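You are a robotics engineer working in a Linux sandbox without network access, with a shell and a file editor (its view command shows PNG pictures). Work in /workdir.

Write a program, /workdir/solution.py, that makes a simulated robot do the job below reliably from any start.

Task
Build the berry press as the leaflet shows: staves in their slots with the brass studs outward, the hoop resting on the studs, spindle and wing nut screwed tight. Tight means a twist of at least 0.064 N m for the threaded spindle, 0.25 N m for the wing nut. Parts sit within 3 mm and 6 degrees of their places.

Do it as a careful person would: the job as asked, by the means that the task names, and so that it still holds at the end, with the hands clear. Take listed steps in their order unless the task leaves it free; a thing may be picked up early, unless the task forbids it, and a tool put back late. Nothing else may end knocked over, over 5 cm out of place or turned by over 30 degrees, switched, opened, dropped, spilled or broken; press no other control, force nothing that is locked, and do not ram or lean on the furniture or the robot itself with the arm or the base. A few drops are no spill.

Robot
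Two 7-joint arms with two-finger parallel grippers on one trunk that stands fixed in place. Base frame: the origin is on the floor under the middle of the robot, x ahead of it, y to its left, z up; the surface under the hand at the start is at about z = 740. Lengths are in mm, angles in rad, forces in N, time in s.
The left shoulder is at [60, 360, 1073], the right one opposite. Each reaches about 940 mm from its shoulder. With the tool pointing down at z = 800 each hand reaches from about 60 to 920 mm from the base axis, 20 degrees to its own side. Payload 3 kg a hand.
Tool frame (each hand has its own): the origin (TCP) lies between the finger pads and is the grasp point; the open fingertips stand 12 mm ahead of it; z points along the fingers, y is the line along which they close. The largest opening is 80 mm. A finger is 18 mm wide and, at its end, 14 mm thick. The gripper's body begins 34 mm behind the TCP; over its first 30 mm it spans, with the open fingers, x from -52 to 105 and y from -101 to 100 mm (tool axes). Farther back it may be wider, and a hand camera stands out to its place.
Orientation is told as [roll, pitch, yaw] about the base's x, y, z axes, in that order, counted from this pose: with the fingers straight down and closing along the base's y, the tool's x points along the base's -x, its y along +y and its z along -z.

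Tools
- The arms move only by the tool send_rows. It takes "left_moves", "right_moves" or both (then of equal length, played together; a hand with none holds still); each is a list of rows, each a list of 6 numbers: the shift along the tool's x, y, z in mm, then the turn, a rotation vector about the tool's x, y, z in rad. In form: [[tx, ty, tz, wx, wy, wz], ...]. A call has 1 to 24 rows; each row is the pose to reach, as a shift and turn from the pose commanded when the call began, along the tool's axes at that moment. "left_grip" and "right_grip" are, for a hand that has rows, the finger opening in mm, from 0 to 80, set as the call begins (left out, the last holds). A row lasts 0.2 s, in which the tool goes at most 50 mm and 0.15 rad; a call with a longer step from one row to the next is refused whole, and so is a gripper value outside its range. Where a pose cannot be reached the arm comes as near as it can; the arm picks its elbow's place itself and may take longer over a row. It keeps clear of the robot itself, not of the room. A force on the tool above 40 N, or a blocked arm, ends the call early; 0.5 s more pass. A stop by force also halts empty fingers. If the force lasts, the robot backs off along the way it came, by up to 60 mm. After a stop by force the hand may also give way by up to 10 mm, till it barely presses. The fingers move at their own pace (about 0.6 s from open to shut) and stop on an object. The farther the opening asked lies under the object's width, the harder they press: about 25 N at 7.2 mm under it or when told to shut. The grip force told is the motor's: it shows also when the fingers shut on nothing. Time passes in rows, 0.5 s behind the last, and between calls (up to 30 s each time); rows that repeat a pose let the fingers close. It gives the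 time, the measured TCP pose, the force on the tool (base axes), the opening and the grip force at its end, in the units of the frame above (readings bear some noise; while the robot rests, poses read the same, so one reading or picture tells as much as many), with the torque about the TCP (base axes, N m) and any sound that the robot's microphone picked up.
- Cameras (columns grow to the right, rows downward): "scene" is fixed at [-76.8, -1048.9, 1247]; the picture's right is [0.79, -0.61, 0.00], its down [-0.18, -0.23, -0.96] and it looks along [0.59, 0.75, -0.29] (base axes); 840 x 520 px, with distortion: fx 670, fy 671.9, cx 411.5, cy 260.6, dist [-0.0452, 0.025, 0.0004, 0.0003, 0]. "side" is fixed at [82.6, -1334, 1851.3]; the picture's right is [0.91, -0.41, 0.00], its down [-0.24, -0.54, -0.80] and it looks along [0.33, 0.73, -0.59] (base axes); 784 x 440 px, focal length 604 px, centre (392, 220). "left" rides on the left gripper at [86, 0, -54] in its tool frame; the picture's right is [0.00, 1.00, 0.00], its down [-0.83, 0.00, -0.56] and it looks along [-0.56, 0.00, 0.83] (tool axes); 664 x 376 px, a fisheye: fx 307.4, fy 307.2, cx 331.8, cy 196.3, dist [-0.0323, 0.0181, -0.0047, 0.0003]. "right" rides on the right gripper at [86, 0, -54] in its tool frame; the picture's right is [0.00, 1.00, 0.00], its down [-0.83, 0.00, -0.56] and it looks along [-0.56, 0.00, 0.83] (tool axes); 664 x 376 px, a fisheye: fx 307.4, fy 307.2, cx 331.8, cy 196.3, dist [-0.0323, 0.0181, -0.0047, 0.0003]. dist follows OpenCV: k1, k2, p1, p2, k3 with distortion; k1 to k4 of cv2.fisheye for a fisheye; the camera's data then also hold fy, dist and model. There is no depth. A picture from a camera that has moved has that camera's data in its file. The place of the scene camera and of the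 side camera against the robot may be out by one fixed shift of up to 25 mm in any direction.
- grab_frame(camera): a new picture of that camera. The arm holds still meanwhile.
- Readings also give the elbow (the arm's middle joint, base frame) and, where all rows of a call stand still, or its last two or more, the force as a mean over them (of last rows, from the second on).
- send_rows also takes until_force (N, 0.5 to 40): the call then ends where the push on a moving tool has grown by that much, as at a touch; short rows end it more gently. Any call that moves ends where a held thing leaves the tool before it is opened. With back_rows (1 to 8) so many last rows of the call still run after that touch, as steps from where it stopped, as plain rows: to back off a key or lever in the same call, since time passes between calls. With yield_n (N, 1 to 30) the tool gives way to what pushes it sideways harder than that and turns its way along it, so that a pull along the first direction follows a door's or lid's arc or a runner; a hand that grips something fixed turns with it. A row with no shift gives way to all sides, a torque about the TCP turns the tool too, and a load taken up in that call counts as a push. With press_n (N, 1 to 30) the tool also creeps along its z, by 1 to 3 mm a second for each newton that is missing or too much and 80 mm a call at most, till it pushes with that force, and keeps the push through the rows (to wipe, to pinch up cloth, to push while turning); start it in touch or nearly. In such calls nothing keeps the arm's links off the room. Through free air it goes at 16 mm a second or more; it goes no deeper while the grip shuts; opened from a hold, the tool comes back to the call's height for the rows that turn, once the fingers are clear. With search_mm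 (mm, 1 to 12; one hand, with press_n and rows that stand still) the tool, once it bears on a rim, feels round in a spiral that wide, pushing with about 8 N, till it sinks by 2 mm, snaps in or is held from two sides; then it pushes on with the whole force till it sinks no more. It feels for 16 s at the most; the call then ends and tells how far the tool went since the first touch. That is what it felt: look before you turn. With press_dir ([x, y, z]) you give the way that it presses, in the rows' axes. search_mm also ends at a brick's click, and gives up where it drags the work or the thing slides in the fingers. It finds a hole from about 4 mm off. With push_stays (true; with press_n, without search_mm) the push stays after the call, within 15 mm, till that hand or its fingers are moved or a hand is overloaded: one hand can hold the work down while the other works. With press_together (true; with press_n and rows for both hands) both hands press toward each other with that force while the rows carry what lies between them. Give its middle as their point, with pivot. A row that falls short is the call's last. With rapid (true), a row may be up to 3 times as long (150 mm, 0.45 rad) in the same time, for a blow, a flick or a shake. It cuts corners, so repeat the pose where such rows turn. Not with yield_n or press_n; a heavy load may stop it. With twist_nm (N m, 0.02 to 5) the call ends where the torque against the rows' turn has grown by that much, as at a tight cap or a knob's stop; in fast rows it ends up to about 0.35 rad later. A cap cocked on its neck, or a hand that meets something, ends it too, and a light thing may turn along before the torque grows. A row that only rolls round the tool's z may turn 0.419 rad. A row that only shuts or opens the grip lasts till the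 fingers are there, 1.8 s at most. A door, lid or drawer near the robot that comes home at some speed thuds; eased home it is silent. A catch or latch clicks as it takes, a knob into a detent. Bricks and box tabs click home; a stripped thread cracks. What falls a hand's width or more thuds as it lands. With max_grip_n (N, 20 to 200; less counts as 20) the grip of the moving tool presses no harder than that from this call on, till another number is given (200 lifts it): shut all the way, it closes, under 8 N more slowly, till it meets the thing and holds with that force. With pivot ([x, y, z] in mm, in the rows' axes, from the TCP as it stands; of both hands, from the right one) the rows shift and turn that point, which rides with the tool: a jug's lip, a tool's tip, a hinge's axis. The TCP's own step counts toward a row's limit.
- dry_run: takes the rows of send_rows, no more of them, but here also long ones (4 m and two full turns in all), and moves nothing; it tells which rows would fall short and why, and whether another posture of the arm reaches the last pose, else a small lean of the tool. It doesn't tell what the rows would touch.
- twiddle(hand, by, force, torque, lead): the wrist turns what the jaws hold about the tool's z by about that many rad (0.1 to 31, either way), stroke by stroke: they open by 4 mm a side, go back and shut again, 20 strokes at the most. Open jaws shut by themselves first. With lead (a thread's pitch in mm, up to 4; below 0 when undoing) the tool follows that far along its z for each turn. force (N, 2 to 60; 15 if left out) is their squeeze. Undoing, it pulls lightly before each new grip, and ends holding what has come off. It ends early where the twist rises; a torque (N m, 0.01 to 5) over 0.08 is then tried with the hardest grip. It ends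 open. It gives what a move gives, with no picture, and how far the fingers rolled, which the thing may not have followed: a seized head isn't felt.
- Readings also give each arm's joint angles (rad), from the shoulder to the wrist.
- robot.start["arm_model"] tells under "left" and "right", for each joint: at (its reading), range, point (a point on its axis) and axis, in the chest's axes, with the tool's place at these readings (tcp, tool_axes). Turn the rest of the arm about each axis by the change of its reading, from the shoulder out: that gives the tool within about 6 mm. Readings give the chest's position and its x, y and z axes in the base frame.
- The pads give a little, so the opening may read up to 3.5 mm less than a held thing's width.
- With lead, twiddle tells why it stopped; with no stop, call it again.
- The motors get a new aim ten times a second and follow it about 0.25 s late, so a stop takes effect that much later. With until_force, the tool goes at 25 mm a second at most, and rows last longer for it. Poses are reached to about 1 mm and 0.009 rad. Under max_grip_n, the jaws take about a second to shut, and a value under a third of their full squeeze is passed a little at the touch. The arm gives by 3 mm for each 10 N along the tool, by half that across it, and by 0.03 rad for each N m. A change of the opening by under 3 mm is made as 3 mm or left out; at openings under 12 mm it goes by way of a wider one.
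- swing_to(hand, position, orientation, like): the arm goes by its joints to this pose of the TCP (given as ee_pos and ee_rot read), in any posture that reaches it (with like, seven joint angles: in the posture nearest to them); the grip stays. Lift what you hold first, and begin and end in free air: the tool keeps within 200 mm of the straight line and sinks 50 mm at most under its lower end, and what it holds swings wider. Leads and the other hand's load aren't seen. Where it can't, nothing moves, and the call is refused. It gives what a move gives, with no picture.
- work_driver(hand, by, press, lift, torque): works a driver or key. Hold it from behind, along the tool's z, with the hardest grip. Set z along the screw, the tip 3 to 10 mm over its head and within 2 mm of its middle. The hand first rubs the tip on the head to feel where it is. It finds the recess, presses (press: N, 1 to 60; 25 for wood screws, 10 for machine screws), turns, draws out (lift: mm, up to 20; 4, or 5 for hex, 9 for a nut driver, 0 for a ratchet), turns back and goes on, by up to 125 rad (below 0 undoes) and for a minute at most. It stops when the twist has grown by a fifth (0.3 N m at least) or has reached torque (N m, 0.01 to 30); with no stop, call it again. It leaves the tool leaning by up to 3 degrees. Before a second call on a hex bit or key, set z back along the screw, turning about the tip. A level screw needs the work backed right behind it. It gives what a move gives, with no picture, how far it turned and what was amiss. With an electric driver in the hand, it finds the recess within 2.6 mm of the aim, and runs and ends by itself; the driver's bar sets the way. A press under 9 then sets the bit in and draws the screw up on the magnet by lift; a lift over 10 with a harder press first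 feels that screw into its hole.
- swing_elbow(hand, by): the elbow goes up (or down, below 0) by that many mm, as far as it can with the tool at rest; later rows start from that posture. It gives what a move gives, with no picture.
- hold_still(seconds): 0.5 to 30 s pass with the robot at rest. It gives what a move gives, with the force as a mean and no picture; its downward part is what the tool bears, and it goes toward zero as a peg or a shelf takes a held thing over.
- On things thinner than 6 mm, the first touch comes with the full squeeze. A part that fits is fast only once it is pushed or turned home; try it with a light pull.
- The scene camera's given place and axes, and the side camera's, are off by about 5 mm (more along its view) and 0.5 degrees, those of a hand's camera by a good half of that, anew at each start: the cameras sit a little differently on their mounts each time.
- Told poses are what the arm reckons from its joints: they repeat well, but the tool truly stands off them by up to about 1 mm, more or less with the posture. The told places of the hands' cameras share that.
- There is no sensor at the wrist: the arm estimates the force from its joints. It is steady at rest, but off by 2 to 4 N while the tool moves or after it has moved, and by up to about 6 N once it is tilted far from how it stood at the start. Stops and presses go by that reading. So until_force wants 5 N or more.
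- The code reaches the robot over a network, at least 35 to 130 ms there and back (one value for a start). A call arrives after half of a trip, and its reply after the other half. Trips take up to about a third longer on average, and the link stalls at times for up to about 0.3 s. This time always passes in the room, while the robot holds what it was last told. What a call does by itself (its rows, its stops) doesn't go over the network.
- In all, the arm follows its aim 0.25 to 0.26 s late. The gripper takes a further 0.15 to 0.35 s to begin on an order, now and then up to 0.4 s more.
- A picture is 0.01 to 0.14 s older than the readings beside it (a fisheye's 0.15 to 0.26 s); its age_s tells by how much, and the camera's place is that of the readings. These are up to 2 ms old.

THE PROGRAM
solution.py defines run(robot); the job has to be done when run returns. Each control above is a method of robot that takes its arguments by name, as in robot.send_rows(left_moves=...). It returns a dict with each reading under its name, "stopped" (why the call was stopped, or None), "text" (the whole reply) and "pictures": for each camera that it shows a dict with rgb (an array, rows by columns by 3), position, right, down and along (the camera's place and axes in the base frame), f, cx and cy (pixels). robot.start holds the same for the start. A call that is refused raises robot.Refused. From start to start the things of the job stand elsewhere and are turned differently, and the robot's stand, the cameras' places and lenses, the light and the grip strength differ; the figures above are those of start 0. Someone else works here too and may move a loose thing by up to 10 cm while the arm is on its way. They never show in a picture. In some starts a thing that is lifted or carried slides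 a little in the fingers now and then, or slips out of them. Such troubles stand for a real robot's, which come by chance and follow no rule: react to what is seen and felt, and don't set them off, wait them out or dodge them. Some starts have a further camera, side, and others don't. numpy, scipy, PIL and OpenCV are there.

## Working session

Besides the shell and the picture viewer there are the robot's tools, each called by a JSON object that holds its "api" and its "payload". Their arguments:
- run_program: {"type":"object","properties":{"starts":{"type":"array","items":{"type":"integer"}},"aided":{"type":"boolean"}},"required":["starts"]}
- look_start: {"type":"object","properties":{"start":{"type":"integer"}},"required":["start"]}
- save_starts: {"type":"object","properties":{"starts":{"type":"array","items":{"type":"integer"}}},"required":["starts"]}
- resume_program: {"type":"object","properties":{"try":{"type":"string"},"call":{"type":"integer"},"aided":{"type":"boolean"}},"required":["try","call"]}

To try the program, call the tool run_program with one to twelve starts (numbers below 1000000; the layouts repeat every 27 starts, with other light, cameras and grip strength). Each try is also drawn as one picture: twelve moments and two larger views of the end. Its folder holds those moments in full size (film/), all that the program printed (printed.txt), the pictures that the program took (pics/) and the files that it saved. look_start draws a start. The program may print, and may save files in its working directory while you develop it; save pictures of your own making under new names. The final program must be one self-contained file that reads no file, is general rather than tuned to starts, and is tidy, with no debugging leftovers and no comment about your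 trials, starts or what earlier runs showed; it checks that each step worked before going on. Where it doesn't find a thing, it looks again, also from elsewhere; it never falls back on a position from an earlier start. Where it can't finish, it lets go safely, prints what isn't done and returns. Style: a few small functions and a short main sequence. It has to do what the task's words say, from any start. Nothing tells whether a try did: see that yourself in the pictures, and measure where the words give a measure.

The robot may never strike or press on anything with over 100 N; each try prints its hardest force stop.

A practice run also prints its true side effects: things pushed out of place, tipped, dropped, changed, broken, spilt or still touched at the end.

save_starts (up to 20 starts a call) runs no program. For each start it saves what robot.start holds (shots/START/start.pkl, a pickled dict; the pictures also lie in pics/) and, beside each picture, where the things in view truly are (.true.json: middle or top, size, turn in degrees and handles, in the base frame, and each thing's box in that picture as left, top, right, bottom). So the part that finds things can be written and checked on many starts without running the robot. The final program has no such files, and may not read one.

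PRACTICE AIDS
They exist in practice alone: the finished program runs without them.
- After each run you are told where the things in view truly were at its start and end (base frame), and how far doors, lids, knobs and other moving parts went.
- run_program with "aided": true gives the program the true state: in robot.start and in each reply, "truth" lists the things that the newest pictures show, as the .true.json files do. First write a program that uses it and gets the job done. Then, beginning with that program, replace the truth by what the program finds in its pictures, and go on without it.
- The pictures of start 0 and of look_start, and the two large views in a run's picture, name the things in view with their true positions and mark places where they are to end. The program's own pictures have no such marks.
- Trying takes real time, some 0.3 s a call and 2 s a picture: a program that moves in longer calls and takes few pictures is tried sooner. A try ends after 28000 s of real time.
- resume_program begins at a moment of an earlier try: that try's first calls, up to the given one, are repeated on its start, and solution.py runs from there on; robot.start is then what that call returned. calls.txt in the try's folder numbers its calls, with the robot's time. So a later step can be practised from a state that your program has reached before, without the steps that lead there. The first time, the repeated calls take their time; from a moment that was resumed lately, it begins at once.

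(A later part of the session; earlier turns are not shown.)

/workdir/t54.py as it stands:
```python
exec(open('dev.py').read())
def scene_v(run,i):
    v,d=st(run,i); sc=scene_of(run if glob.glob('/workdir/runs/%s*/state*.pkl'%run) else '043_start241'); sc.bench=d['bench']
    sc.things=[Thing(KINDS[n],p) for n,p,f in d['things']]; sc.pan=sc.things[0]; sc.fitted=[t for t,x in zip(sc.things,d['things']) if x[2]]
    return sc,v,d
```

```bash
cd /workdir && cat src/b_things.py src/c_vision.py
```

```text
# ---------------------------------------------------------------- the kit and the gripper

Grip = collections.namedtuple("Grip", "tool width cost")
Kind = collections.namedtuple("Kind", "name shape rests grips twins")


def rod(radius, bottom, top, at=STILL):
    return Tube((-radius, radius), (bottom, top), at=at)


def spun(count, *places, span=2 * PI):
    return [turn(z=span * k / count) @ place for place in places or [STILL] for k in range(count)]


def grips(width, places, leans):
    """Tool poses in a thing's axes; leans maps each lean (above zero the camera rises) to its cost."""
    return [Grip(place @ turn(y=lean) @ DOWN, width, cost) for place in places for lean, cost in leans.items()]


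def stretched(width, height):
    """Grips at the end of the arm's reach: well leaned, and a little short of the thing's middle."""
    return grips(width, spun(24, shift(6, 0, height)), {0.8: 6, 0.95: 7})


def flip(length):
    return shift(z=length) @ turn(y=PI)


def sideways(width, length, place, leans):
    """Grips that take a thing lying on its side, from either side and near either end."""
    return grips(width, [end @ side @ place for end in (STILL, flip(length)) for side in spun(2)], leans)


def wing_tips(offset, leans):
    """Grips that take the wing nut where it lies on its side."""
    return grips(56, spun(2, *[turn(z=PI / 2 + roll) @ shift(offset, 0, 16) for roll in (0, -0.16, 0.16, -0.32, 0.32)]), leans)


def lying(height, middle, tip=turn(y=PI / 2)):
    return shift(z=height) @ tip @ shift(z=-middle)


def both_sides(opening):
    return [np.diag([1, side, 1, 1]) @ shift(y=opening / 2) for side in (1, -1)]


@functools.cache
def fingers(opening):
    blocks = ((-9, 9), (0, 14), (-7, 11)), ((-10, 10), (5, 18), (-16, -6)), ((-11, 11), (5, 27), (-40, -16))
    return Shape(blunt=[Box(*spans, at=side) for spans in blocks for side in both_sides(opening)])


@functools.cache
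def gripper(opening):
    return Shape(blunt=[*fingers(opening).solids, Box((-22, 22), (-103, 103), (-60, -34)), Box((-32, 32), (-103, 103), (-105, -60)),
                        Box((-52, -22), (-22, 22), (-84, -44)), Box((72, 112), (-16, 16), (-85, -45)),
                        Box((30, 75), (-8, 8), (-105, -68)), rod(48, -260, -105)])


def pads(opening):
    rims = [(8.8, 2, 9.23), (8.85, 9.54, 9.23), (9.7, 9.25, -5.37)], [(7.7, 9.03, -5.6), (-6.65, 7.47, -7.25), (-6.9, 2, -7)]
    return Shape(marks=[moved(shift(y=0.27) @ side, chain(rim, 1.1)) for rim in rims for side in both_sides(opening)])


GREY, OAK, DARK, BRASS, RED = (1, 1, 1.14, 0.08), (1.35, 1, 0.73, 0.1), (1.35, 1, 0.92, 0.12), (1.2, 1, 0.58, 0.17), (2.7, 1, 1.05, 0.2)
MAKESHIFT = 9  # a grip that costs this much serves only to move a thing about on the table
UPRIGHT = {0: 0, 0.25: 1, -0.25: 1, 0.5: 2, -0.5: 2}
ROUND = spun(16)

BENCH = Shape(*[Box((-149, 149), (126 * s, 404 * s), (0, 10)) for s in (1, -1)],
              *[Box((x - 16, x + 16), (135, 395), (10, 20)) for x in (-120, -60)],
              Tube((7.5, 16), (10, 34), at=shift(105, -360)), rod(5, 10, 24, shift(12, -365)),
              Box((-124, -61), (-372, -354), (10, 19.3)), step=6)
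TABLE_AND_LEAFLET = Shape(blunt=[Box((-400, 400), (-700, 700), (-50, 0)),
                                 Box((0, 80), (-160, 330), (0, 300), at=shift(245) @ turn(y=0.35))])
TABLE_EDGE = -200
TABLE_FRONT = Shape(marks=[line((TABLE_EDGE, -620, 0), (TABLE_EDGE, 620, 0), 4)])
OFF_TABLE = Shape(blunt=[Box((-500, TABLE_EDGE - 28), (-700, 700), (-1, 0)), Box((235, 500), (-250, 420), (-1, 0))])
RACK = [shift(x, y, 10) @ turn(z=PI) for x in (-121, -61) for y in range(161, 370, 52)]
SOCKET = shift(105, -360, 10)

SLOTS = spun(10, turn(z=PI / 10) @ shift(51.17, 0, 34))
SPOUT = rod(6, 0, 30, shift(86, 0, 33) @ turn(y=PI / 2 + 0.2))
PAN = Kind("pan", Shape(
    blunt=[Tube((82.2, 86), (20, 54)), Tube((41.7, 62.1), (20, 52.2)), rod(86, 20, 33.4), rod(68, 0, 20), SPOUT],
    marks=[circle(r, z, 5) for r, z in ((86, 54), (82.2, 54), (62.1, 52.2), (41.7, 52.2), (6.6, 33.4))]
    + [moved(slot, rectangle(-5.48, 5.48, 13.1, 18.2, 4)) for slot in SLOTS]),
    [STILL], grips(3, spun(24, *[shift(87.5, 0, 54) @ turn(z=s * PI / 2) for s in (1, -1)]), {0: 0}), [STILL])
SPINDLE = Kind(
    "spindle", Shape(rod(6, 3, 165), rod(4.9, 0, 168), step=1.5, colour=GREY), [STILL, *spun(40, lying(6, 84), span=PI)],
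    grips(12, spun(16, shift(z=155)), UPRIGHT) + sideways(12, 168, shift(-6, 0, 128), {-1.05: 3, -0.8: 3})
    + sideways(12, 168, shift(-2, 0, 150), {-0.8: 6, -0.5: 6}) + sideways(12, 168, shift(-6, 0, 100), {-1.2: 9, -PI / 2: 9}),
    ROUND + spun(16, flip(168)))
STRAINER = Kind(
    "strainer disc", Shape(Tube((6.8, 40.7), (0, 2.7)), Tube((6.8, 10.8), (2.7, 22.1)), step=2, colour=GREY), [STILL],
    grips(22, spun(16, shift(z=18.5)), {0.8: 0, 0.65: 3, 0.3: 5, 0: 4}) + stretched(22, 20), ROUND)
SPRING = Kind(
    "spring", Shape(Tube((7.3, 11.2), (1.5, 54.5)), blunt=[Tube((8.8, 9.8), (0, 56))],
                    texture=[circle(11.3, z, 2.5) for z in range(6, 52, 5)], step=2, colour=GREY),
    [STILL, *spun(14, lying(11.3, 28), span=PI)],
    grips(23, spun(16, shift(z=44)), {0: 0, -0.25: 1, 0.25: 2, -0.5: 2}) + stretched(23, 46)
    + [grip for z, cost in ((34, 3), (20, 5), (48, 5)) for grip in sideways(23, 56, shift(-4, 0, z), {-1.05: cost, -0.8: cost})]
    + grips(56, [shift(-4, 0, 28) @ turn(y=-PI / 2) @ turn(z=side * PI / 2) for side in (1, -1)], {0: 4, 0.8: 5}),
    ROUND + spun(16, flip(56)))
STAVE = Kind(
    "stave", Shape(Box((-5, 5), (-12.5, 12.5), (0, 94)), rod(4, 5, 13, shift(z=75) @ turn(y=PI / 2)),
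                   blunt=[Box((-5, 1.5), (-10.5, 10.5), (94, 100))], marks=[rectangle(-5, 1.5, 10.5, 100, 1.5)], colour=OAK),
    spun(8, span=PI) + spun(20, lying(5, 50, turn(y=-PI / 2)), lying(10.3, 50, turn(y=PI / 2 - 0.11)),
                            *[lying(12.5, 50, turn(x=side * PI / 2)) for side in (1, -1)], span=PI),
    grips(25, [shift(2, 0, 93) @ turn(z=PI)], {-0.27: 0}) + grips(25, [shift(3, 0, 100) @ turn(z=PI)], {-0.2: 4, 0: 7})
    + sideways(25, 100, shift(-8.5, 0, 88), {-0.45: 12, -0.8: 11, -1: 12}) + sideways(25, 100, shift(-7, 0, 50), {-1.2: 14, -PI / 2: 14})
    + sideways(25, 100, shift(-6, 0, 99), {0: 15, -0.45: 14, -0.8: 14, -1.2: 15})
    + [grip for z in (70, 90) for grip in sideways(25, 100, shift(-12.5, 0, z), {-0.8: 16, -1.2: 16, -1.9: 16})]
    + sideways(10, 100, turn(z=PI / 2) @ shift(-6, 0, 95), {0: 9, -0.35: 9, -0.7: 10, -1: 12})
    + sideways(10, 100, turn(z=PI / 2) @ shift(6, 0, 95), {0: 9, 0.35: 9, 0.7: 10})
    + sideways(10, 100, turn(z=PI / 2) @ shift(-4, 0, 50), {-1.2: 14, -PI / 2: 14}),
    [STILL])
HOOP = Kind(
    "hoop", Shape(Tube((59.8, 62), (0, 16)), *[Box((-5.4, 5.4), (62 * s, 82.8 * s), (0, 16.2)) for s in (1, -1)], step=4),
    spun(12, span=PI),
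    grips(12, spun(2, shift(0, 74, 14) @ turn(z=-PI / 2)), {0: 0, -0.25: 1.5, 0.25: 1.5, 0.6: 8})
    + grips(2.5, spun(6, *[shift(60.75, 0, 14) @ turn(z=side * PI / 2) for side in (1, -1)]), {0: 6, 0.25: 7, -0.25: 7, 0.6: 8.5}),
    spun(2))
PLATE = Kind(
    "pressure plate", Shape(Tube((6.8, 44.7), (2, 14)), Tube((6.8, 12), (14, 30.1)), blunt=[Tube((6.8, 42.5), (0, 2))], step=2, colour=OAK),
    [STILL], grips(24, spun(16, shift(z=27.5)), UPRIGHT) + stretched(24, 29), ROUND)
SPACER = Kind(
    "spacer", Shape(Tube((7.9, 23), (0, 16)), step=2, colour=DARK), [STILL, *spun(10, lying(23, 8), span=PI)],
    grips(46, spun(16, shift(z=14)), UPRIGHT) + stretched(46, 16) + sideways(46, 16, shift(-2, 0, 9), {-1.05: 3, -0.8: 3}),
    ROUND + spun(16, flip(16)))
WASHER = Kind(
    "washer", Shape(Tube((7.4, 15), (0, 4)), step=1.5, colour=BRASS), [STILL],
    grips(30, spun(16, shift(z=6)), {0: 0}) + grips(30, spun(16, shift(z=11)), {0: 3}), ROUND + spun(16, flip(4)))
NUT = Kind(
    "wing nut", Shape(Tube((6.6, 12), (0, 19.9)), *[Box((9.8 * s, 27.5 * s), (-3.3, 3.3), (5, 25)) for s in (1, -1)], step=1.5, colour=RED),
    spun(10, span=PI) + spun(20, *[lying(12, 12, turn(x=PI / 2) @ turn(z=roll)) for roll in (0, -0.32, 0.32)]),
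    grips(56, spun(2, shift(z=18) @ turn(z=PI / 2)), UPRIGHT) + grips(24, spun(2, shift(z=14)), {0: 4, 0.25: 5, -0.25: 5})
    + wing_tips(-4, {-0.8: 3, -1.05: 4, -1.2: 5}) + wing_tips(4, {0.95: 4, 1.15: 4, 1.25: 5, PI / 2: 5})
    + grips(20, spun(2, *[shift(0, 0, 15) @ turn(x=PI / 2) @ shift(side * 22.5, 0, 5) @ twist for side in (1, -1) for twist in spun(2)]),
            {0: 5, 0.35: 5, -0.35: 5}),
    ROUND)


# ---------------------------------------------------------------- vision

class View:
    """One picture of a hand camera, with the pose and opening of that hand."""

    def __init__(self, picture, tool, opening, mount, tint):
        self.tool, self.opening, self.camera, self.tint = tool, round(opening), tool @ mount, tint
        self.focus = np.array([picture["f"], picture["fy"]], np.float32)
        self.centre = np.array([picture["cx"], picture["cy"]], np.float32)
        self.lens = [float(k) for k in picture["dist"]]
        light = (picture["rgb"].astype(np.float32) / 255) ** 2.2
        self.light = cv2.GaussianBlur(light * (0.15 / np.percentile(light[:, 100:-100, 0], 50)), (0, 0), 0.6)
        self.field = np.zeros(light.shape[:2], np.float32)
        cv2.circle(self.field, (light.shape[1] // 2, light.shape[0] // 2), 322, 1e6, -1)
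        self.field[:4] = self.field[-4:] = self.field[:, :20] = self.field[:, -20:] = 0
        self.depth = self.field

    def edginess(self):
        """Eight layers, one for each direction: how clearly an edge runs that way near each pixel."""
        shade = np.sqrt(self.light + 0.003)
        right, down = cv2.Sobel(shade, -1, 1, 0), cv2.Sobel(shade, -1, 0, 1)
        strength = norm(np.hypot(right, down), axis=2) + 1e-6
        layers = [cv2.dilate(np.minimum(strength / 0.25, 1) * (norm(down * np.cos(a) - right * np.sin(a), axis=2) / strength) ** 8,
                             np.ones((3, 3))) for a in around(8) / 2]
        return layers - np.mean(layers, 0) / 2

    @functools.lru_cache(4)
    def likeness(self, colour):
        """How near each pixel's hue is to a colour, which is told against the boards' own and with a tolerance."""
        if colour is None:
            return np.ones_like(self.field)
        shade = np.sqrt(cv2.GaussianBlur(self.light, (0, 0), 1) / self.tint + 1e-5)
        angle = np.arccos(np.minimum(shade @ colour[:3] / norm(shade, axis=2) / norm(colour[:3]), 1))
        return (1 / (1 + (angle / colour[3] / 1.4) ** 4)).astype(np.float32)

    def pixels(self, points):
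        """Where points given in the camera's axes lie in the picture."""
        radius = np.hypot(points[..., 0], points[..., 1]) + 1e-6
        angle = np.arctan2(radius, points[..., 2])
        square, (a, b, c, d) = np.minimum(angle * angle, 2), self.lens
        scale = angle * (1 + square * (a + square * (b + square * (c + square * d)))) / radius
        return points[..., :2] * scale[..., None] * self.focus + self.centre

    def read(self, image, pixels, *layer):
        column = np.clip(pixels[..., 0] + 0.5, 0, self.field.shape[1] - 1).astype(int)
        row = np.clip(pixels[..., 1] + 0.5, 0, self.field.shape[0] - 1).astype(int)
        return image[(*layer, row, column)]

    def at(self, image, points):
        return self.read(image, self.pixels(moved(inv(self.camera), points)))

    def rays(self):
        """The line of sight of each pixel, in the camera's axes."""
        spots = (np.indices(self.field.shape)[::-1].transpose(1, 2, 0) - self.centre) / self.focus
        radius, angles = norm(spots, axis=2, keepdims=True) + 1e-9, np.linspace(0, 1.5, 60)
        radii = (self.pixels(np.c_[np.sin(angles), 0 * angles, np.cos(angles)]) - self.centre)[:, 0] / self.focus[0]
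        angle = np.interp(radius, radii, angles)
        return np.dstack([spots / radius * np.sin(angle), np.cos(angle)])

    def behind(self, things, masks=()):
        """Notes how far one sees past the fingers and these (shape, pose) pairs; masks also hide what lies just before them."""
        self.depth = self.field.copy()
        for lead, (shape, place) in [*itertools.product([-6], [(fingers(self.opening), self.tool), *things]), *itertools.product([60], masks)]:
            camera = inv(place) @ self.camera
            for solid in shape.solids:
                pixels = self.pixels(moved(inv(camera), solid.points))
                (left, top), (right, bottom) = np.maximum([pixels.min(0) - 2, pixels.max(0) + 3], 0).astype(int)
                area = np.s_[top:bottom, left:right]
                self.depth[area] = np.minimum(self.depth[area], solid.entry(camera[:3, 3], self.rays[area] @ camera[:3, :3].T) - lead)
        self.depth = cv2.erode(self.depth, np.ones((3, 3)), iterations=3 if masks else 1)
        return self

    def directions(self, edges):
        """For edge elements in the camera's axes: which layer of the edginess they belong to."""
        along = np.diff(self.pixels(edges), axis=1)[:, 0]
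        return np.round(np.arctan2(along[:, 1], along[:, 0]) * 8 / PI).astype(int) % 8

    def discount(self, shape, place):
        """Takes the edges of a known thing out of the edginess."""
        place = inv(self.camera) @ place
        edges = moved(place, self.visible(shape, place))
        for pixel, layer in zip(self.pixels(edges[:, 0]).round().astype(int), self.directions(edges)):
            for beside in (-1, 0, 1):
                cv2.circle(self.edginess[(layer + beside) % 8], pixel, 4, 0, -1)

    def match(self, edges, window, colour):
        """For edge elements in the camera's axes: the nearest edge of that colour in the picture, its normal and strength."""
        ends = self.pixels(edges)
        spot, along = ends[:, 0], ends[:, 1] - ends[:, 0]
        along /= norm(along, axis=1, keepdims=True) + 1e-12
        across = along[:, ::-1] * (-1, 1)
        steps = np.arange(-window - 1, window + 1.01, 0.25)
        grid = spot[:, None] + across[:, None] * steps[:, None]
        profile = np.mean([cv2.remap(self.light, (grid + side * along[:, None]).astype(np.float32), None, cv2.INTER_CUBIC)
                           for side in (-1.5, 0, 1.5)], 0)
        level = np.sqrt(np.maximum(profile.mean(1, keepdims=True), 0) + 0.003)
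        slope = 11 * norm((profile[:, 4:] - profile[:, :-4]) / level, axis=2)
        before, middle, after, steps = slope[:, :-2], slope[:, 1:-1], slope[:, 2:], steps[3:-3]
        peaks = (middle >= before) & (middle > after) & (middle > 0.25)
        hue = self.read(self.likeness(colour), grid)
        merit = np.minimum(middle, 1.2) * np.exp(-(steps / window) ** 2) * (0.2 + np.maximum(hue[:, :-6], hue[:, 6:]))
        best = np.arange(len(spot)), (peaks * merit).argmax(1)
        bend = np.minimum(before[best] - 2 * middle[best] + after[best], -1e-9)
        offset = steps[best[1]] + 0.25 * np.clip(0.5 * (before[best] - after[best]) / bend, -1, 1)
        return spot + across * offset[:, None], across, peaks[best] * np.minimum(middle[best], 1)

    def outline(self, shape, place, rough=False):
        """The edge elements of a thing placed in the camera's axes, thinned out where they crowd in the picture."""
        edges = shape.outline(inv(place)[:3, 3], rough)
        cells = self.pixels(moved(place, edges[:, 0])) // 1.5 @ (1, 4096)
        return edges[np.unique(cells, return_index=True)[1]]

    def visible(self, shape, place):
        edges = self.outline(shape, place)
        points = moved(place, edges[:, 0])
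        return edges[self.read(self.depth, self.pixels(points)) > norm(points, axis=1)]

    def rate(self, shape, guess, shifts):
        """How well the picture shows a thing at the guess, slid by each of the shifts."""
        place = inv(self.camera) @ guess
        edges = moved(place, self.outline(shape, place, rough=True))
        slid = (shifts @ self.camera[:3, :3])[:, None]
        pixels = self.pixels((edges[:, 0] + slid).astype(np.float32))
        shown = self.read(self.depth, pixels) > norm(edges[:, 0], axis=1)
        scores = np.where(shown, self.read(self.edginess, pixels, self.directions(edges)), 0.15).mean(1)
        if shape.colour:
            inside = self.pixels((moved(place, shape.core) + slid).astype(np.float32))
            scores *= np.minimum(1, 0.2 + self.read(self.likeness(shape.colour), inside).mean(1))
        return scores

    def scan(self, shape, guesses, reach, axes=STILL):
        """Slides each guess by up to reach along the x and y of axes. Gives (score, pose) pairs, the best first."""
        found = []
        for guess in guesses:
            steps = np.linspace(-reach, reach, 2 * int(110 * reach / norm(moved(guess, shape.middle) - self.camera[:3, 3]) + 0.9) + 1)
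            shifts = np.stack(np.meshgrid(steps, steps), -1).reshape(-1, 2) @ axes[:3, :2].T
            scores = self.rate(shape, guess, shifts)
            found.append((scores.max(), pose(shifts[scores.argmax()]) @ guess))
        return sorted(found, key=lambda pair: -pair[0])

    def settle(self, shape, guesses, reach, spread, axes=STILL):
        """Finds a thing near one of the guesses; spread tells how far it may shift and turn along the axes."""
        score, guess = self.scan(shape, guesses, reach, axes)[0]
        return Sighting(score, *refine([self], shape, guess, spread, axes))


Sighting = collections.namedtuple("Sighting", "score agreement place")


def fit(sightings, spread, windows=(4, 2.5, 1.5, 1.5)):
    """Finds the values x that lay the shapes' edges on the pictures' edges.

    A sighting is (view, shape, place), where place(x) is the shape's pose in the camera's axes;
    spread tells how far each value is expected to lie from zero. Gives x and the share of edges that agree.
    """
    spread = np.array(spread, float)
    x = np.zeros(len(spread))
    for window in windows:
        found = []
        for view, shape, place in sightings:
            edges = view.visible(shape, place(x * spread))
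            if len(edges) >= 12:
                found.append((view, place, edges[:, 0], *view.match(moved(place(x * spread), edges), window, shape.colour)))
        if not found:
            return x * spread, 0
        strength = np.concatenate([entry[-1] for entry in found])

        def misses(x):
            return np.concatenate([((view.pixels(moved(place(x * spread), points)) - spots) * across).sum(1)
                                   for view, place, points, spots, across, _ in found])

        for _ in range(3):
            miss = misses(x)
            slopes = np.array([(misses(x + nudge) - miss) / 1e-3 for nudge in 1e-3 * np.eye(len(x))])
            weighted = slopes * strength / (1 + (4 * miss / window) ** 2) / 0.6 ** 2
            x = x - np.linalg.solve(weighted @ slopes.T + np.eye(len(x)), weighted @ miss + x)
    return x * spread, np.mean(np.minimum(2 * strength, 1) / (1 + (misses(x) / 0.7) ** 4))


def refine(views, shape, guess, spread, axes=STILL, **options):
    """Corrects a thing's pose by shifts along the axes and turns about its middle. Gives the agreement and the pose."""
    frame = axes.copy()
    frame[:3, 3] = moved(guess, shape.middle)
    rest = inv(frame) @ guess
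    x, agreement = fit([(view, shape, lambda x, ahead=inv(view.camera) @ frame: ahead @ pose(x[:3], x[3:]) @ rest) for view in views],
                       spread, **options)
    return agreement, frame @ pose(x[:3], x[3:]) @ rest
```

```bash
cd /workdir && cat t85.py t86.py hooks.py force2.py
```

```text
from t54 import *
CASES={'253':('045_start253',98,95),'255':('045_start255',101,98),'243':('045_start243',37,34)}
def case(k):
    run,i,j=CASES[k]; sc,v,d=scene_v(run,i-1); loose=[t for t in sc.things if t.kind is STAVE and t not in sc.fitted]
    for n in range(i-6,i+12):
        try: s2=scene_v(run,n)[0]
        except Exception: continue
        ts=[t for t in known(s2.things) if t.kind is STAVE and t not in s2.fitted and t.place[2,2]<.9]
        if ts and n>=j: return s2,ts[0],run,j
    s2=scene_of(run); s2.things=sc.things; s2.pan=sc.pan; s2.fitted=sc.fitted; t=[t for t in loose if t.place is None][0]
    it=iter([st(run,n)[0] for n in (j,j+1,j+2)]); s2.look_at=lambda *a:next(it)
    s2.confirm(t,pose({'253':(750,83,740),'255':(744,-31,740),'243':(589,-32,760)}[k])); return s2,t,run,j
if __name__=='__main__':
  ims=[]
  for k in CASES:
    sc,t,run,j=case(k); print(k,rw(t.place),np.round(t.place[:3,0],2),'pan',rw(sc.pan.place)[:2]); pickle.dump((run,j,[(x.kind.name,x.place,x in sc.fitted) for x in sc.things],sc.things.index(t)),open(f'/tmp/case{k}.pkl','wb'))
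    ims.append(overlay(st(run,j)[0].behind([]),[(STAVE.shape,t.place)],size=520,half=170,label=k))
    rows=[]
    for h in sc.hands:
      for g in STAVE.grips:
        tool=t.place@g.tool
        if h.strain(tool)<np.inf and floor_gap(sc,tool,g.width+PLAY)>-8:
            near=sc.besides(t); G=gripper(g.width+PLAY); w=min(near,key=lambda o:gap(G,tool,[o])); nm=[n for n,v in KINDS.items() if v.shape is w[0]][0]
            r=room(sc,h,tool,g.width+PLAY,t); rows.append((r,f'{h.side} {g.width} {g.cost} {np.round(tool[:3,3])} {np.round(tool[:3,2],2)} floor {floor_gap(sc,tool,g.width+PLAY):.1f} room {r:.1f} {nm}'))
    for r,s in sorted(rows)[::-1][:4]: print('  ',s)
  sheet(ims)
from t54 import *
def load(k):
    run,j,T,i=pickle.load(open(f'/tmp/case{k}.pkl','rb')); sc=scene_v(run,j)[0]
    sc.things=[Thing(KINDS[n],p) for n,p,f in T]; sc.pan=sc.things[0]; sc.fitted=[t for t,x in zip(sc.things,T) if x[2]]; return sc,sc.things[i]
if __name__=='__main__':
  for k in ('255','253','243'):
    sc,t=load(k); T=touches(sc,t); W=slides(sc,t); print(k,'touches',len(T),'ways',np.round(W).tolist())
    for h,tool in T[:60:12]:
        print('  ',h.side,np.round(tool[:3,3]),np.round(tool[:3,2],2),np.round(tool[:3,1],2),'strain %.1f'%h.strain(tool),[ (round(h.strain(pose(w)@tool),1),round(crowding(sc,h,pose(w)@tool,0,t),1)) for w in W])
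    clearance=lambda place:(BENCH.distance(moved(inv(sc.bench)@place,STAVE.shape.points)+(0,0,3)).min(),gap(STAVE.shape,place,sc.besides(t)))
    print('  ',np.round(clearance(t.place),1),[np.round(clearance(shift(20*np.cos(a),20*np.sin(a))@t.place)).tolist() for a in around(12)])


# ---- development hooks
import pickle as _pk, time as _time
np.set_printoptions(precision=2, suppress=True, linewidth=200)
_n = [0]; _calls = [0]; _T = [0]; _S = [None]; _TR = [None]
def _p(*a): print(f'[{_calls[0]} {_T[0]:.0f}s]', *a, flush=True)
def _r(T): return None if T is None else np.round(as_row(T) * [1, 1, 1, 57.3, 57.3, 57.3], 1)
_init = View.__init__
def _vinit(self, picture, tool, opening, mount, tint):
    _init(self, picture, tool, opening, mount, tint); _n[0] += 1; self.n = _n[0]; sc = _S[0]
    _pk.dump(dict(picture={k: (cv2.imencode('.png', v)[1] if k == 'rgb' else v) for k, v in picture.items()}, tool=tool, opening=opening, mount=mount, tint=tint,
                  truth=_TR[0], bench=sc.bench, things=[(t.kind.name, t.place, t in sc.fitted) for t in sc.things]), open('view%03d.pkl' % _n[0], 'wb'))
View.__init__ = _vinit
_settle = View.settle
def _vsettle(self, shape, guesses, reach, *a, **k):
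    s = _settle(self, shape, guesses, reach, *a, **k)
    if reach != 7: _pk.dump((self.n, [n for n, kd in _KINDS.items() if kd.shape is shape][0], s.place, s.agreement, reach), open('fits.pkl', 'ab')); _last.append('%.2f' % s.agreement)
    return s
_last = []
def _ags():
    out = '/'.join(_last); _last.clear(); return out
View.settle = _vsettle
def _wrap(owner, name, show):
    old = owner[name] if isinstance(owner, dict) else getattr(owner, name)
    def new(*a, **k):
        out = old(*a, **k); text = show(out, *a, **k)
        if text and not _quiet[0]: _p(text)
        return out
    owner.__setitem__(name, new) if isinstance(owner, dict) else setattr(owner, name, new)
_wrap(Scene, 'search', lambda s, sc, v, t: s.score > .33 and f'  search v{v.n} {t.kind.name} {s.score:.2f} {s.agreement:.2f} {_r(s.place)}')
_wrap(Scene, 'confirm', lambda o, sc, t, p: (s := max(_wr[-2:], key=lambda s: (t.place is not None and not differ(unrolled(t.kind, s.place), t.place, .1, .01), s is _wr[-1]))) and f'  CONFIRM v{_n[0] - 2} {t.kind.name} {o} {s.score:.2f} {s.agreement:.2f} {np.round(middle_of(t.kind, s.place))} axis {s.place[:3, 2]} from {np.round(middle_of(t.kind, p))}')
_wr = []
_wrap(globals(), 'way_round', lambda s, *a: _wr.append(s))
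_wrap(globals(), 'way_round', lambda s, vs, kind, old: s is not old and f'  OTHER WAY ROUND v{vs[0].n} {old.agreement:.2f}>{s.agreement:.2f}')
_wrap(Scene, 'measure_mount', lambda v, sc, h: f'mount {h.side} {_r(h.mount)}')
_wrap(Scene, 'calibrate', lambda o, sc, h, v: f'calibrated {h.side} {_r(inv(v.camera) @ v.tool @ h.mount)} pan {_r(sc.pan.place)}')
_wrap(Scene, 'find_bench', lambda o, sc, h: f'bench {_r(sc.bench)} tint {h.tint}')
_wrap(Scene, 'find_pan', lambda o, sc, *a: f'pan {_r(sc.pan.place)}')
_wrap(Hand, 'steer', lambda o, h, t, p: f'  steer miss {moved(t, p) - moved(h.tool, p)} rot {_r(inv(t) @ h.tool)[3:]}')
_wrap(globals(), 'best_plan', lambda p, sc, things, *a, **k: things and f'plan {things[0].kind.name} ' + (f'{p.hand.side} cost {p.cost:.1f} at {np.round(p.thing.place[:3, 3])} lean {norm(swing_and_yaw(p.thing.place @ p.grip.tool)[0]):.2f}>{norm(swing_and_yaw(p.goal @ p.grip.tool)[0]):.2f} wound {p.hand.posture(p.thing.place @ p.grip.tool)[2]:.1f}>{p.hand.posture(p.goal @ p.grip.tool)[2]:.1f}' if p else 'NONE'))
_wrap(globals(), 'take', lambda o, *a, **k: o and f'  took, opening {o.hand.opening} off {_r(o.hand.load.hold @ o.grip.tool)}')
_wrap(globals(), 'lowest', lambda o, *a, **k: f'  lowest {o:.1f} of {a[-1]:.1f}')
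_wrap(globals(), 'lower', lambda o, sc, h, goal, seat: f'  lowered {o} height {(h.tool @ h.load.hold @ shift(*h.load.thing.kind.shape.middle) - sc.pan.place @ seat.place @ shift(*h.load.thing.kind.shape.middle))[2, 3]:.1f}')
_wrap(globals(), 'set_down', lambda o, sc, h, place: f'  SET DOWN {_r(place)}')
_stopovers = stopovers
_quiet = [0]
def stopovers(*a):
    _quiet[0] = 1; t = _time.process_time(); out = _stopovers(*a); _quiet[0] = 0; _p(f'  STOPOVERS {len(out)} {_r(out[0]) if out else None} cpu {_time.process_time() - t:.0f}'); return out
class _Robot:
    def __init__(s, robot): s.robot, s.start, s.Refused = robot, robot.start, robot.Refused
    def __getattr__(s, name):
        def call(**k):
            out = getattr(s.robot, name)(**k); _calls[0] += 1; _T[0] = out.get('t', _T[0]); _TR[0] = out.get('truth', _TR[0])
            extra = {a: b for a, b in out.items() if a not in ('text', 'pictures', 'stopped', 't', 'truth', 'taken', 'stops so far') and not a.startswith(('left_', 'right_', 'chest')) and 'joints allow' not in a and not a.startswith('stopped in')}
            if name != 'dry_run' and (out.get('stopped') or extra or name == 'twiddle'):
                side = 'left' if 'left_moves' in k or k.get('hand') == 'left' else 'right'
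                why = (out.get('stopped') or '').split(': ', 1)[-1].split(';')[0].replace('the force on the tool', 'F').replace('changed by as much as was asked', 'touch')[:70]
                _p('  !', name[:4], side[0], why, out.get(side + '_ee_pos'), out.get(side + '_force'), out.get(side + '_width'), str(extra)[:200] if extra else '', out['stopped'][:250] if '40' in str(out.get('stopped'))[:120] and 'until_force' not in k else '')
            return out
        return call
_sinit = Scene.__init__
def _scinit(self, robot): _sinit(self, _Robot(robot)); _S[0] = self
Scene.__init__ = _scinit
_KINDS = {k.name: k for k in (PAN, SPINDLE, STRAINER, SPRING, STAVE, HOOP, PLATE, SPACER, WASHER, NUT)}
def _save(sc):
    _pk.dump(dict(hands=[{k: v for k, v in vars(h).items() if k not in ('robot', 'load')} for h in sc.hands], bench=sc.bench, t=_T[0],
                  things=[(t.kind.name, t.place) for t in sc.things], fitted=[sc.things.index(t) for t in sc.fitted]), open('state%03d.pkl' % _calls[0], 'wb'))
def _load(robot, run, call):
    d = _pk.load(open('/workdir/runs/%s/state%03d.pkl' % (run, call), 'rb')); _calls[0] = call; _n[0] = 100
    sc = Scene.__new__(Scene); _S[0] = sc; sc.hands = Hand.__new__(Hand), Hand.__new__(Hand); r = _Robot(robot)
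    for h, v in zip(sc.hands, d['hands']): vars(h).update(v, robot=r, load=None)
    rep = r.hold_still(seconds=0.5); [h.read(rep) for h in sc.hands]
    sc.bench = d['bench']; sc.things = [Thing(_KINDS[n], p) for n, p in d['things']]; sc.pan = sc.things[0]; sc.fitted = [sc.things[i] for i in d['fitted']]
    return sc
_fit_part = fit_part
def fit_part(scene, things, *a, **k):
    _save(scene); _p('=== %s' % things[0].kind.name); out = _fit_part(scene, things, *a, **k); _save(scene); return out
_follow = Scene.follow
def _sfollow(sc, v, t):
    old = t.place; _last.clear(); ok = _follow(sc, v, t); d = _r(inv(old) @ t.place)
    if t.kind is not PAN or not ok or norm(d) > 1.2: _p(f'  follow v{v.n} {t.kind.name} {ok} {_ags()} {np.round(t.place[:3, 3], 1)} tilt {np.degrees(np.arccos(min(1, t.place[2, 2]))):.0f} d {d}')
    return ok
Scene.follow = _sfollow
_check_hold = check_hold
def check_hold(sc, h):
    _last.clear(); hold = h.load.hold; v = _check_hold(sc, h); new = h.load.hold; _p(f'  hold v{v.n} {_ags()} d {np.round((new - hold)[:3, 3], 1)} {_r(new @ inv(hold))[3:]}'); return v
_wrap(globals(), 'inspect', lambda o, sc, h, t, seat: f'  INSPECT v{_n[0]} {o} {_ags()}')
def _p(*a):
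    with open('log.txt', 'a') as f: print(f'[{_calls[0]} {_T[0]:.0f}s]', *a, *([f'(cpu {_time.process_time():.0f} wall {_time.time() - _t0:.0f})'] if str(a[0]).startswith('===') else []), file=f)
_wrap(globals(), 'half_turns', lambda o, h, g: f'  NUT tight {o} z {h.tool[2, 3]:.1f}')
_wrap(globals(), 'release', lambda o, *a: None if o else '  LOST')
_t0 = _time.time()
_slides = slides
def slides(*a):
    _quiet[0] = 1; t = _time.process_time(); out = _slides(*a); _quiet[0] = 0; _p(f'  PUSH ways {len(out)} {np.round(out[:2]).tolist()} cpu {_time.process_time() - t:.0f}'); return out
_wrap(globals(), 'shove', lambda o, sc, t: f'  PUSHED {o} {None if t.place is None else np.round(middle_of(t.kind, t.place))}')
import random
_rnd = random.Random(); _left = [4]
_go = Scene.go
def _forced(sc, hand, target, grip=None):
    load = hand.load
    if load and load.thing.kind is STAVE and _left[0] and sc.in_press(STAVE, target @ load.hold) and norm((load.origin - sc.bench)[2, 3] - 10) < 3 and _rnd.random() < .45:
        _left[0] -= 1; sc.park(sc.hands[hand is sc.hands[0]])
        up, across, _ = sc.route(hand, hand.aim, target, load)
        hand.move(up); rows = hand.path(up, across, 10); far = _rnd.uniform(-25, 90)
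        hand.move(min(rows, key=lambda row: abs(norm((row - across)[:2, 3]) - far)))
        if far < 0: hand.move(shift(z=far * 4) @ hand.aim)
        _p('  FORCED DROP', np.round((hand.tool @ load.hold - sc.pan.place)[:3, 3]), 'fitted', len(sc.fitted) - 3)
        hand.set_fingers(80); hand.set_fingers(0)
        return 'the held thing left the tool'
    return _go(sc, hand, target, grip)
Scene.go = _forced
_run = run
def run(robot):
    _rnd.seed(int(robot.start['left_ee_pos'][0] * 10)); STEPS[:] = STEPS[:13]
    _run(robot)
```

```bash
cd /workdir && cat lg.sh; grep -n "FORCED\|OTHER WAY\|CONFIRM\|SET DOWN\|INSPECT.*False\|PUSH\|STOPOV" runs/045_start257/log.txt | cut -c1-190 | head -60; cat runs/045_start257/printed.txt | tail -5
```

```text
#!/bin/bash
# lg.sh RUN FROM TO [width]
awk -F'[][ ]' -v a=$2 -v b=$3 '$2>=a && $2<=b' runs/$1/log.txt | grep -v "steer\|lowest\| hold \|follow.*True.*tilt 0 " | sed -E 's/ +/ /g; s/^\[([0-9]+) [0-9]+s\]/\1/; s/\. / /g; s/\.\]/]/g; s/ from \[.*//; s/ d \[.*//; s/ wound.*//; s/stave //' | uniq | cut -c1-${4:-110}
52:[155 382s]   CONFIRM v27 spring True 0.54 0.76 [ 773. -443.  779.] axis [0. 0. 1.] from [ 776. -442.  778.]
127:[323 640s]   FORCED DROP [-13.  99. 206.] fitted 4
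131:[338 655s]   OTHER WAY ROUND v59 0.33>0.51
132:[338 655s]   OTHER WAY ROUND v59 0.78>0.78
133:[338 655s]   CONFIRM v59 stave True 0.49 0.78 [599.  18. 801.] axis [ 0.02 -1.   -0.04] from [610.  76. 808.]
140:[342 690s]   STOPOVERS 3 [ 636.5 -247.7  753.9   70.1  -68.8   70.1] cpu 98
146:[360 754s]   SET DOWN [ 663.2 -340.6  753.9  -45.9  -81.2  -45.9]
150:[370 772s]   FORCED DROP [-27.  81. 205.] fitted 4
154:[386 793s]   CONFIRM v66 stave False 0.39 0.42 [521. 116. 762.] axis [ 0.14  0.79 -0.6 ] from [597.  58. 789.]
155:[399 840s]   CONFIRM v69 stave False 0.28 0.40 [545. 271. 751.] axis [ 0.08  0.92 -0.37] from [614. 208. 801.]
178:[447 943s]   FORCED DROP [-17.  -6. 206.] fitted 5
182:[464 971s]   OTHER WAY ROUND v80 0.35>0.53
183:[464 971s]   CONFIRM v80 stave False 0.38 0.57 [523. -61. 741.] axis [-0.09  0.84  0.53] from [605. -35. 789.]
184:[477 1018s]   OTHER WAY ROUND v83 0.35>0.41
185:[477 1018s]   CONFIRM v83 stave False 0.22 0.41 [594. 173. 747.] axis [-0.15 -0.53  0.83] from [675. 156. 801.]
192:[499 1075s]   OTHER WAY ROUND v87 0.24>0.26
193:[499 1075s]   OTHER WAY ROUND v87 0.76>0.75
194:[499 1075s]   CONFIRM v87 stave True 0.61 0.75 [655. 157. 771.] axis [0.89 0.47 0.  ] from [599.  74. 799.]
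199:[513 1123s]   FORCED DROP [-30. -41. 137.] fitted 5
206:[519 1129s]   STOPOVERS 11 [ 677.3 -337.9  748.9    0.     0.    -0.2] cpu 4
212:[543 1173s]   OTHER WAY ROUND v94 0.26>0.27
213:[543 1173s]   OTHER WAY ROUND v94 0.72>0.73
214:[543 1173s]   CONFIRM v94 stave True 0.60 0.73 [ 688. -413.  768.] axis [ 0.28 -0.95  0.12] from [ 637. -298.  759.]
219:[547 1207s]   SET DOWN [ 677.3 -337.9  748.9   -0.    -0.  -150.2]
221:[547 1207s]   STOPOVERS 10 [719.2 141.9 748.9   0.    0.   -0.2] cpu 4
228:[570 1249s]   SET DOWN [719.2 141.9 748.9   0.    0.   89.8]
241:[595 1289s]   STOPOVERS 11 [ 677.1 -377.9  748.9    0.     0.    -0.2] cpu 2
247:[614 1329s]   SET DOWN [ 677.1 -377.9  748.9   -0.    -0.  -120.2]
265:[651 1382s]   OTHER WAY ROUND v114 0.54>0.86
266:[654 1386s]   OTHER WAY ROUND v115 0.60>0.76
267:[654 1386s]   INSPECT v115 False 0.82/0.60
268:[668 1414s]   OTHER WAY ROUND v116 0.35>0.43
269:[668 1414s]   OTHER WAY ROUND v116 0.51>0.68
270:[668 1414s]   CONFIRM v116 stave True 0.38 0.68 [604. -34. 827.] axis [-0.  0.  1.] from [677.  -9. 837.]
272:[668 1414s]   STOPOVERS 11 [ 637.8 -217.7  748.9    0.     0.    -0.2] cpu 6
278:[684 1465s]   SET DOWN [ 637.8 -217.7  748.9   -0.    -0.  -120.2]
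292:[716 1513s]   SET DOWN [ 637.8 -217.7  748.9    0.     0.    -0.2]
307:[752 1567s]   SET DOWN [ 637.8 -217.7  748.9    0.     0.    -0.2]
322:[788 1621s]   SET DOWN [ 637.8 -217.7  748.9    0.     0.    -0.2]
337:[824 1675s]   SET DOWN [ 637.8 -217.7  748.9    0.     0.    -0.2]
353:[860 1729s]   SET DOWN [ 637.8 -217.7  748.9    0.     0.    -0.2]
368:[896 1783s]   SET DOWN [ 637.8 -217.7  748.9    0.     0.    -0.2]
Not finished: the stave does not stay in its place. Still to fit: 3 x stave
```

```bash
cd /workdir && grep -n "FORCED\|OTHER WAY\|CONFIRM\|SET DOWN\|INSPECT.*False\|PUSH\|STOPOV" runs/045_start261/log.txt | cut -c1-190 | head -60; cat runs/045_start261/printed.txt | tail -5; ls runs/045_start261 | grep -v view | head -30
```

```text
13:[35 85s]   CONFIRM v7 spring True 0.37 0.43 [ 732. -398.  750.] axis [0.07 1.   0.  ] from [ 732. -403.  750.]
101:[273 577s]   FORCED DROP [ 37.  74. 205.] fitted 3
105:[288 594s]   CONFIRM v50 stave True 0.66 0.79 [563. 118. 792.] axis [ 0.1   0.99 -0.02] from [658. 136. 789.]
112:[292 629s]   STOPOVERS 6 [ 627.  -152.5  748.9    0.     0.    88.5] cpu 3
121:[313 672s]   SET DOWN [ 627.  -152.5  748.9    0.     0.    88.5]
136:[348 731s]   FORCED DROP [-27.  44. 205.] fitted 4
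144:[364 753s]   FORCED DROP [-34. -40. 175.] fitted 5
153:[380 778s]   FORCED DROP [ 33.  11. 207.] fitted 6
157:[396 802s]   OTHER WAY ROUND v67 0.45>0.46
158:[396 802s]   CONFIRM v67 stave False 0.19 0.51 [665.  11. 761.] axis [-0.47  0.38  0.8 ] from [649.  67. 789.]
159:[409 848s]   OTHER WAY ROUND v70 0.37>0.41
160:[409 848s]   CONFIRM v70 stave False 0.38 0.52 [551. 228. 748.] axis [ 0.07  0.95 -0.31] from [612. 262. 801.]
169:[434 904s]   OTHER WAY ROUND v75 0.42>0.48
170:[434 904s]   CONFIRM v75 stave True 0.63 0.78 [750. 173. 751.] axis [-0.48  0.88 -0.01] from [671. 208. 801.]
202:[518 1049s]   SET DOWN [ 627.  -152.5  748.9    0.     0.    88.5]
253:[654 1228s]   SET DOWN [ 627.  -152.5  748.9    0.     0.    88.5]
303:[779 1392s]   SET DOWN [ 627.  -152.5  748.9    0.     0.    88.5]
353:[908 1560s]   SET DOWN [ 627.  -152.5  748.9    0.     0.    88.5]
403:[1031 1724s]   SET DOWN [ 627.  -152.5  748.9    0.     0.    88.5]
Not finished: the stave does not stay in its place. Still to fit: 4 x stave
calls.txt
film
film.png
fits.pkl
log.txt
pics
printed.txt
solution.py
state082.pkl
state104.pkl
state114.pkl
state136.pkl
state160.pkl
state187.pkl
state232.pkl
state263.pkl
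state339.pkl
state354.pkl
state370.pkl
```

```bash
cd /workdir && ./lg.sh 045_start257 614 760 150; echo; ./lg.sh 045_start261 340 530 150
```

```text
614 SET DOWN [ 677.1 -377.9 748.9 -0 -0 -120.2]
614 plan right cost 7.0 at [ 677 -377 751] lean 0.20>0.20
621 took, opening 24.2 off [-0.5 0 0.3 -0 0 0 ]
633 ! send r F touch [678.2, -9.0, 890.8] [-2.4, -1.2, 2.4] 24.2 
639 ! send r F touch [679.3, -7.8, 890.9] [-1.6, -2.1, 1.1] 24.2 
647 lowered True height 13.0
651 OTHER WAY ROUND v114 0.54>0.86
654 OTHER WAY ROUND v115 0.60>0.76
654 INSPECT v115 False 0.82/0.60
668 OTHER WAY ROUND v116 0.35>0.43
668 OTHER WAY ROUND v116 0.51>0.68
668 CONFIRM v116 True 0.38 0.68 [604 -34 827] axis [-0 0 1]
668 plan NONE
668 STOPOVERS 11 [ 637.8 -217.7 748.9 0 0 -0.2] cpu 6
668 plan right cost 16.8 at [607 -31 777] lean 0.45>0.45
675 took, opening 24.2 off [ 0.1 0 -0.2 -0 -0.1 0 ]
682 ! send r F touch [634.8, -222.4, 849.3] [-0.9, -1.3, 0.6] 24.2 
684 SET DOWN [ 637.8 -217.7 748.9 -0 -0 -120.2]
684 plan right cost 7.0 at [ 638 -218 751] lean 0.20>0.20
691 took, opening 24.0 off [0 0 0.2 0 0.1 0 ]
697 ! send r F touch [677.0, -8.1, 954.5] [-1.4, -2.4, 0.1] 23.8 
701 ! send r F touch [678.3, -8.8, 954.6] [-2.3, -1.0, -0.6] 23.8 
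705 ! send r F touch [675.1, -9.7, 954.7] [-1.8, 0.6, -0.2] 23.8 
707 lowered False height 79.3
714 ! send r F touch [639.6, -217.5, 852.4] [-0.8, -1.5, -0.4] 23.8 
716 SET DOWN [ 637.8 -217.7 748.9 0 0 -0.2]
720 pan [625.9 -26.1 739.6 0 0 179.7]
720 plan right cost 8.0 at [ 638 -218 751] lean 0.21>0.20
727 took, opening 24.2 off [ 0.7 0 -0 0 -0.4 0 ]
733 ! send r F touch [675.9, -8.8, 974.8] [-3.4, -2.0, 0.7] 24.2 
737 ! send r F touch [676.5, -9.5, 974.6] [-3.0, -0.9, 0.2] 24.2 
741 ! send r F touch [677.5, -9.2, 974.6] [-1.6, -1.1, 0.9] 24.2 
743 lowered False height 101.4
750 ! send r F touch [639.0, -218.1, 850.7] [-1.3, 0.1, 1.5] 24.2 
752 SET DOWN [ 637.8 -217.7 748.9 0 0 -0.2]
756 pan [626 -26.1 739.7 0 0 179.5]
756 plan right cost 8.0 at [ 637 -219 751] lean 0.21>0.20

346 took, opening 24.4 off [-0.9 0 -0.5 0 -0.2 0 ]
348 FORCED DROP [-27 44 205] fitted 4
350 lowered True height 171.4
351 LOST
354 INSPECT v63 True 0.89/0.72
354 === (cpu 243 wall 1954)
354 plan left cost 9.6 at [618 313 749] lean 0.20>0.20
361 took, opening 24.1 off [-1.3 0 0.2 0 -0.5 0 ]
364 FORCED DROP [-34 -40 175] fitted 5
365 ! send l [583.0, 19.2, 1014.1] [0.5, -0.1, 0.5] 79.9 {'heard': 'thud'} 
366 lowered True height 140.7
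367 LOST
370 INSPECT v65 True 0.86/0.77
370 === (cpu 245 wall 1986)
370 plan left cost 8.8 at [617 261 749] lean 0.20>0.20
377 took, opening 24.1 off [-0.4 0 -0.2 -0 -0.2 0 ]
380 FORCED DROP [ 33 11 207] fitted 6
381 ! send l [641.4, 62.7, 1045.6] [0.9, 0.5, -0.8] 79.9 {'heard': 'thud'} 
382 lowered True height 173.2
383 LOST
396 OTHER WAY ROUND v67 0.45>0.46
396 CONFIRM v67 False 0.19 0.51 [665 11 761] axis [-0.47 0.38 0.8 ]
409 OTHER WAY ROUND v70 0.37>0.41
409 CONFIRM v70 False 0.38 0.52 [551 228 748] axis [ 0.07 0.95 -0.31]
413 plan left cost 10.1 at [675 207 750] lean 0.20>0.20
420 took, opening 24.1 off [-1 0 -0.2 -0 -0.1 0 ]
421 ! send l the held thing left the tool [671.6, 208.6, 989.9] [-0.1, -0.8, -1.3] 0.0 
421 lowered True height 116.9
422 LOST
434 OTHER WAY ROUND v75 0.42>0.48
434 CONFIRM v75 True 0.63 0.78 [750 173 751] axis [-0.48 0.88 -0.01]
434 plan left cost 10.2 at [621 417 749] lean 0.20>0.20
441 took, opening 24.1 off [ 0 0 0.1 0 -0.1 0 ]
448 ! send l F touch [648.0, 14.7, 903.5] [0.1, 0.2, 0.6] 24.1 
457 ! send l F touch [647.2, 14.3, 891.4] [0.1, -0.2, 1.2] 25.1 
462 ! send l F touch [648.0, 14.0, 891.5] [0.1, 0.1, 1.4] 24.8 
471 ! send l F touch [648.6, 13.2, 891.3] [0.1, -0.8, 3.1] 25.1 
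481 ! send l F touch [648.4, 16.1, 891.1] [0.7, -1.1, 3.0] 25.1 
501 ! send l F touch [649.1, 12.3, 885.2] [0.5, -0.1, 3.1] 25.1 
506 ! send l F touch [648.3, 13.8, 885.3] [0.2, -0.5, 0.7] 25.1 
508 lowered False height 30.1
518 SET DOWN [ 627 -152.5 748.9 0 0 88.5]
522 pan [619 60.8 739.1 0 0 175.1]
522 plan left cost 8.7 at [ 627 -153 751] lean 0.21>0.20
529 took, opening 24.1 off [ 0.5 0 -0.4 0 -0.2 0 ]
```

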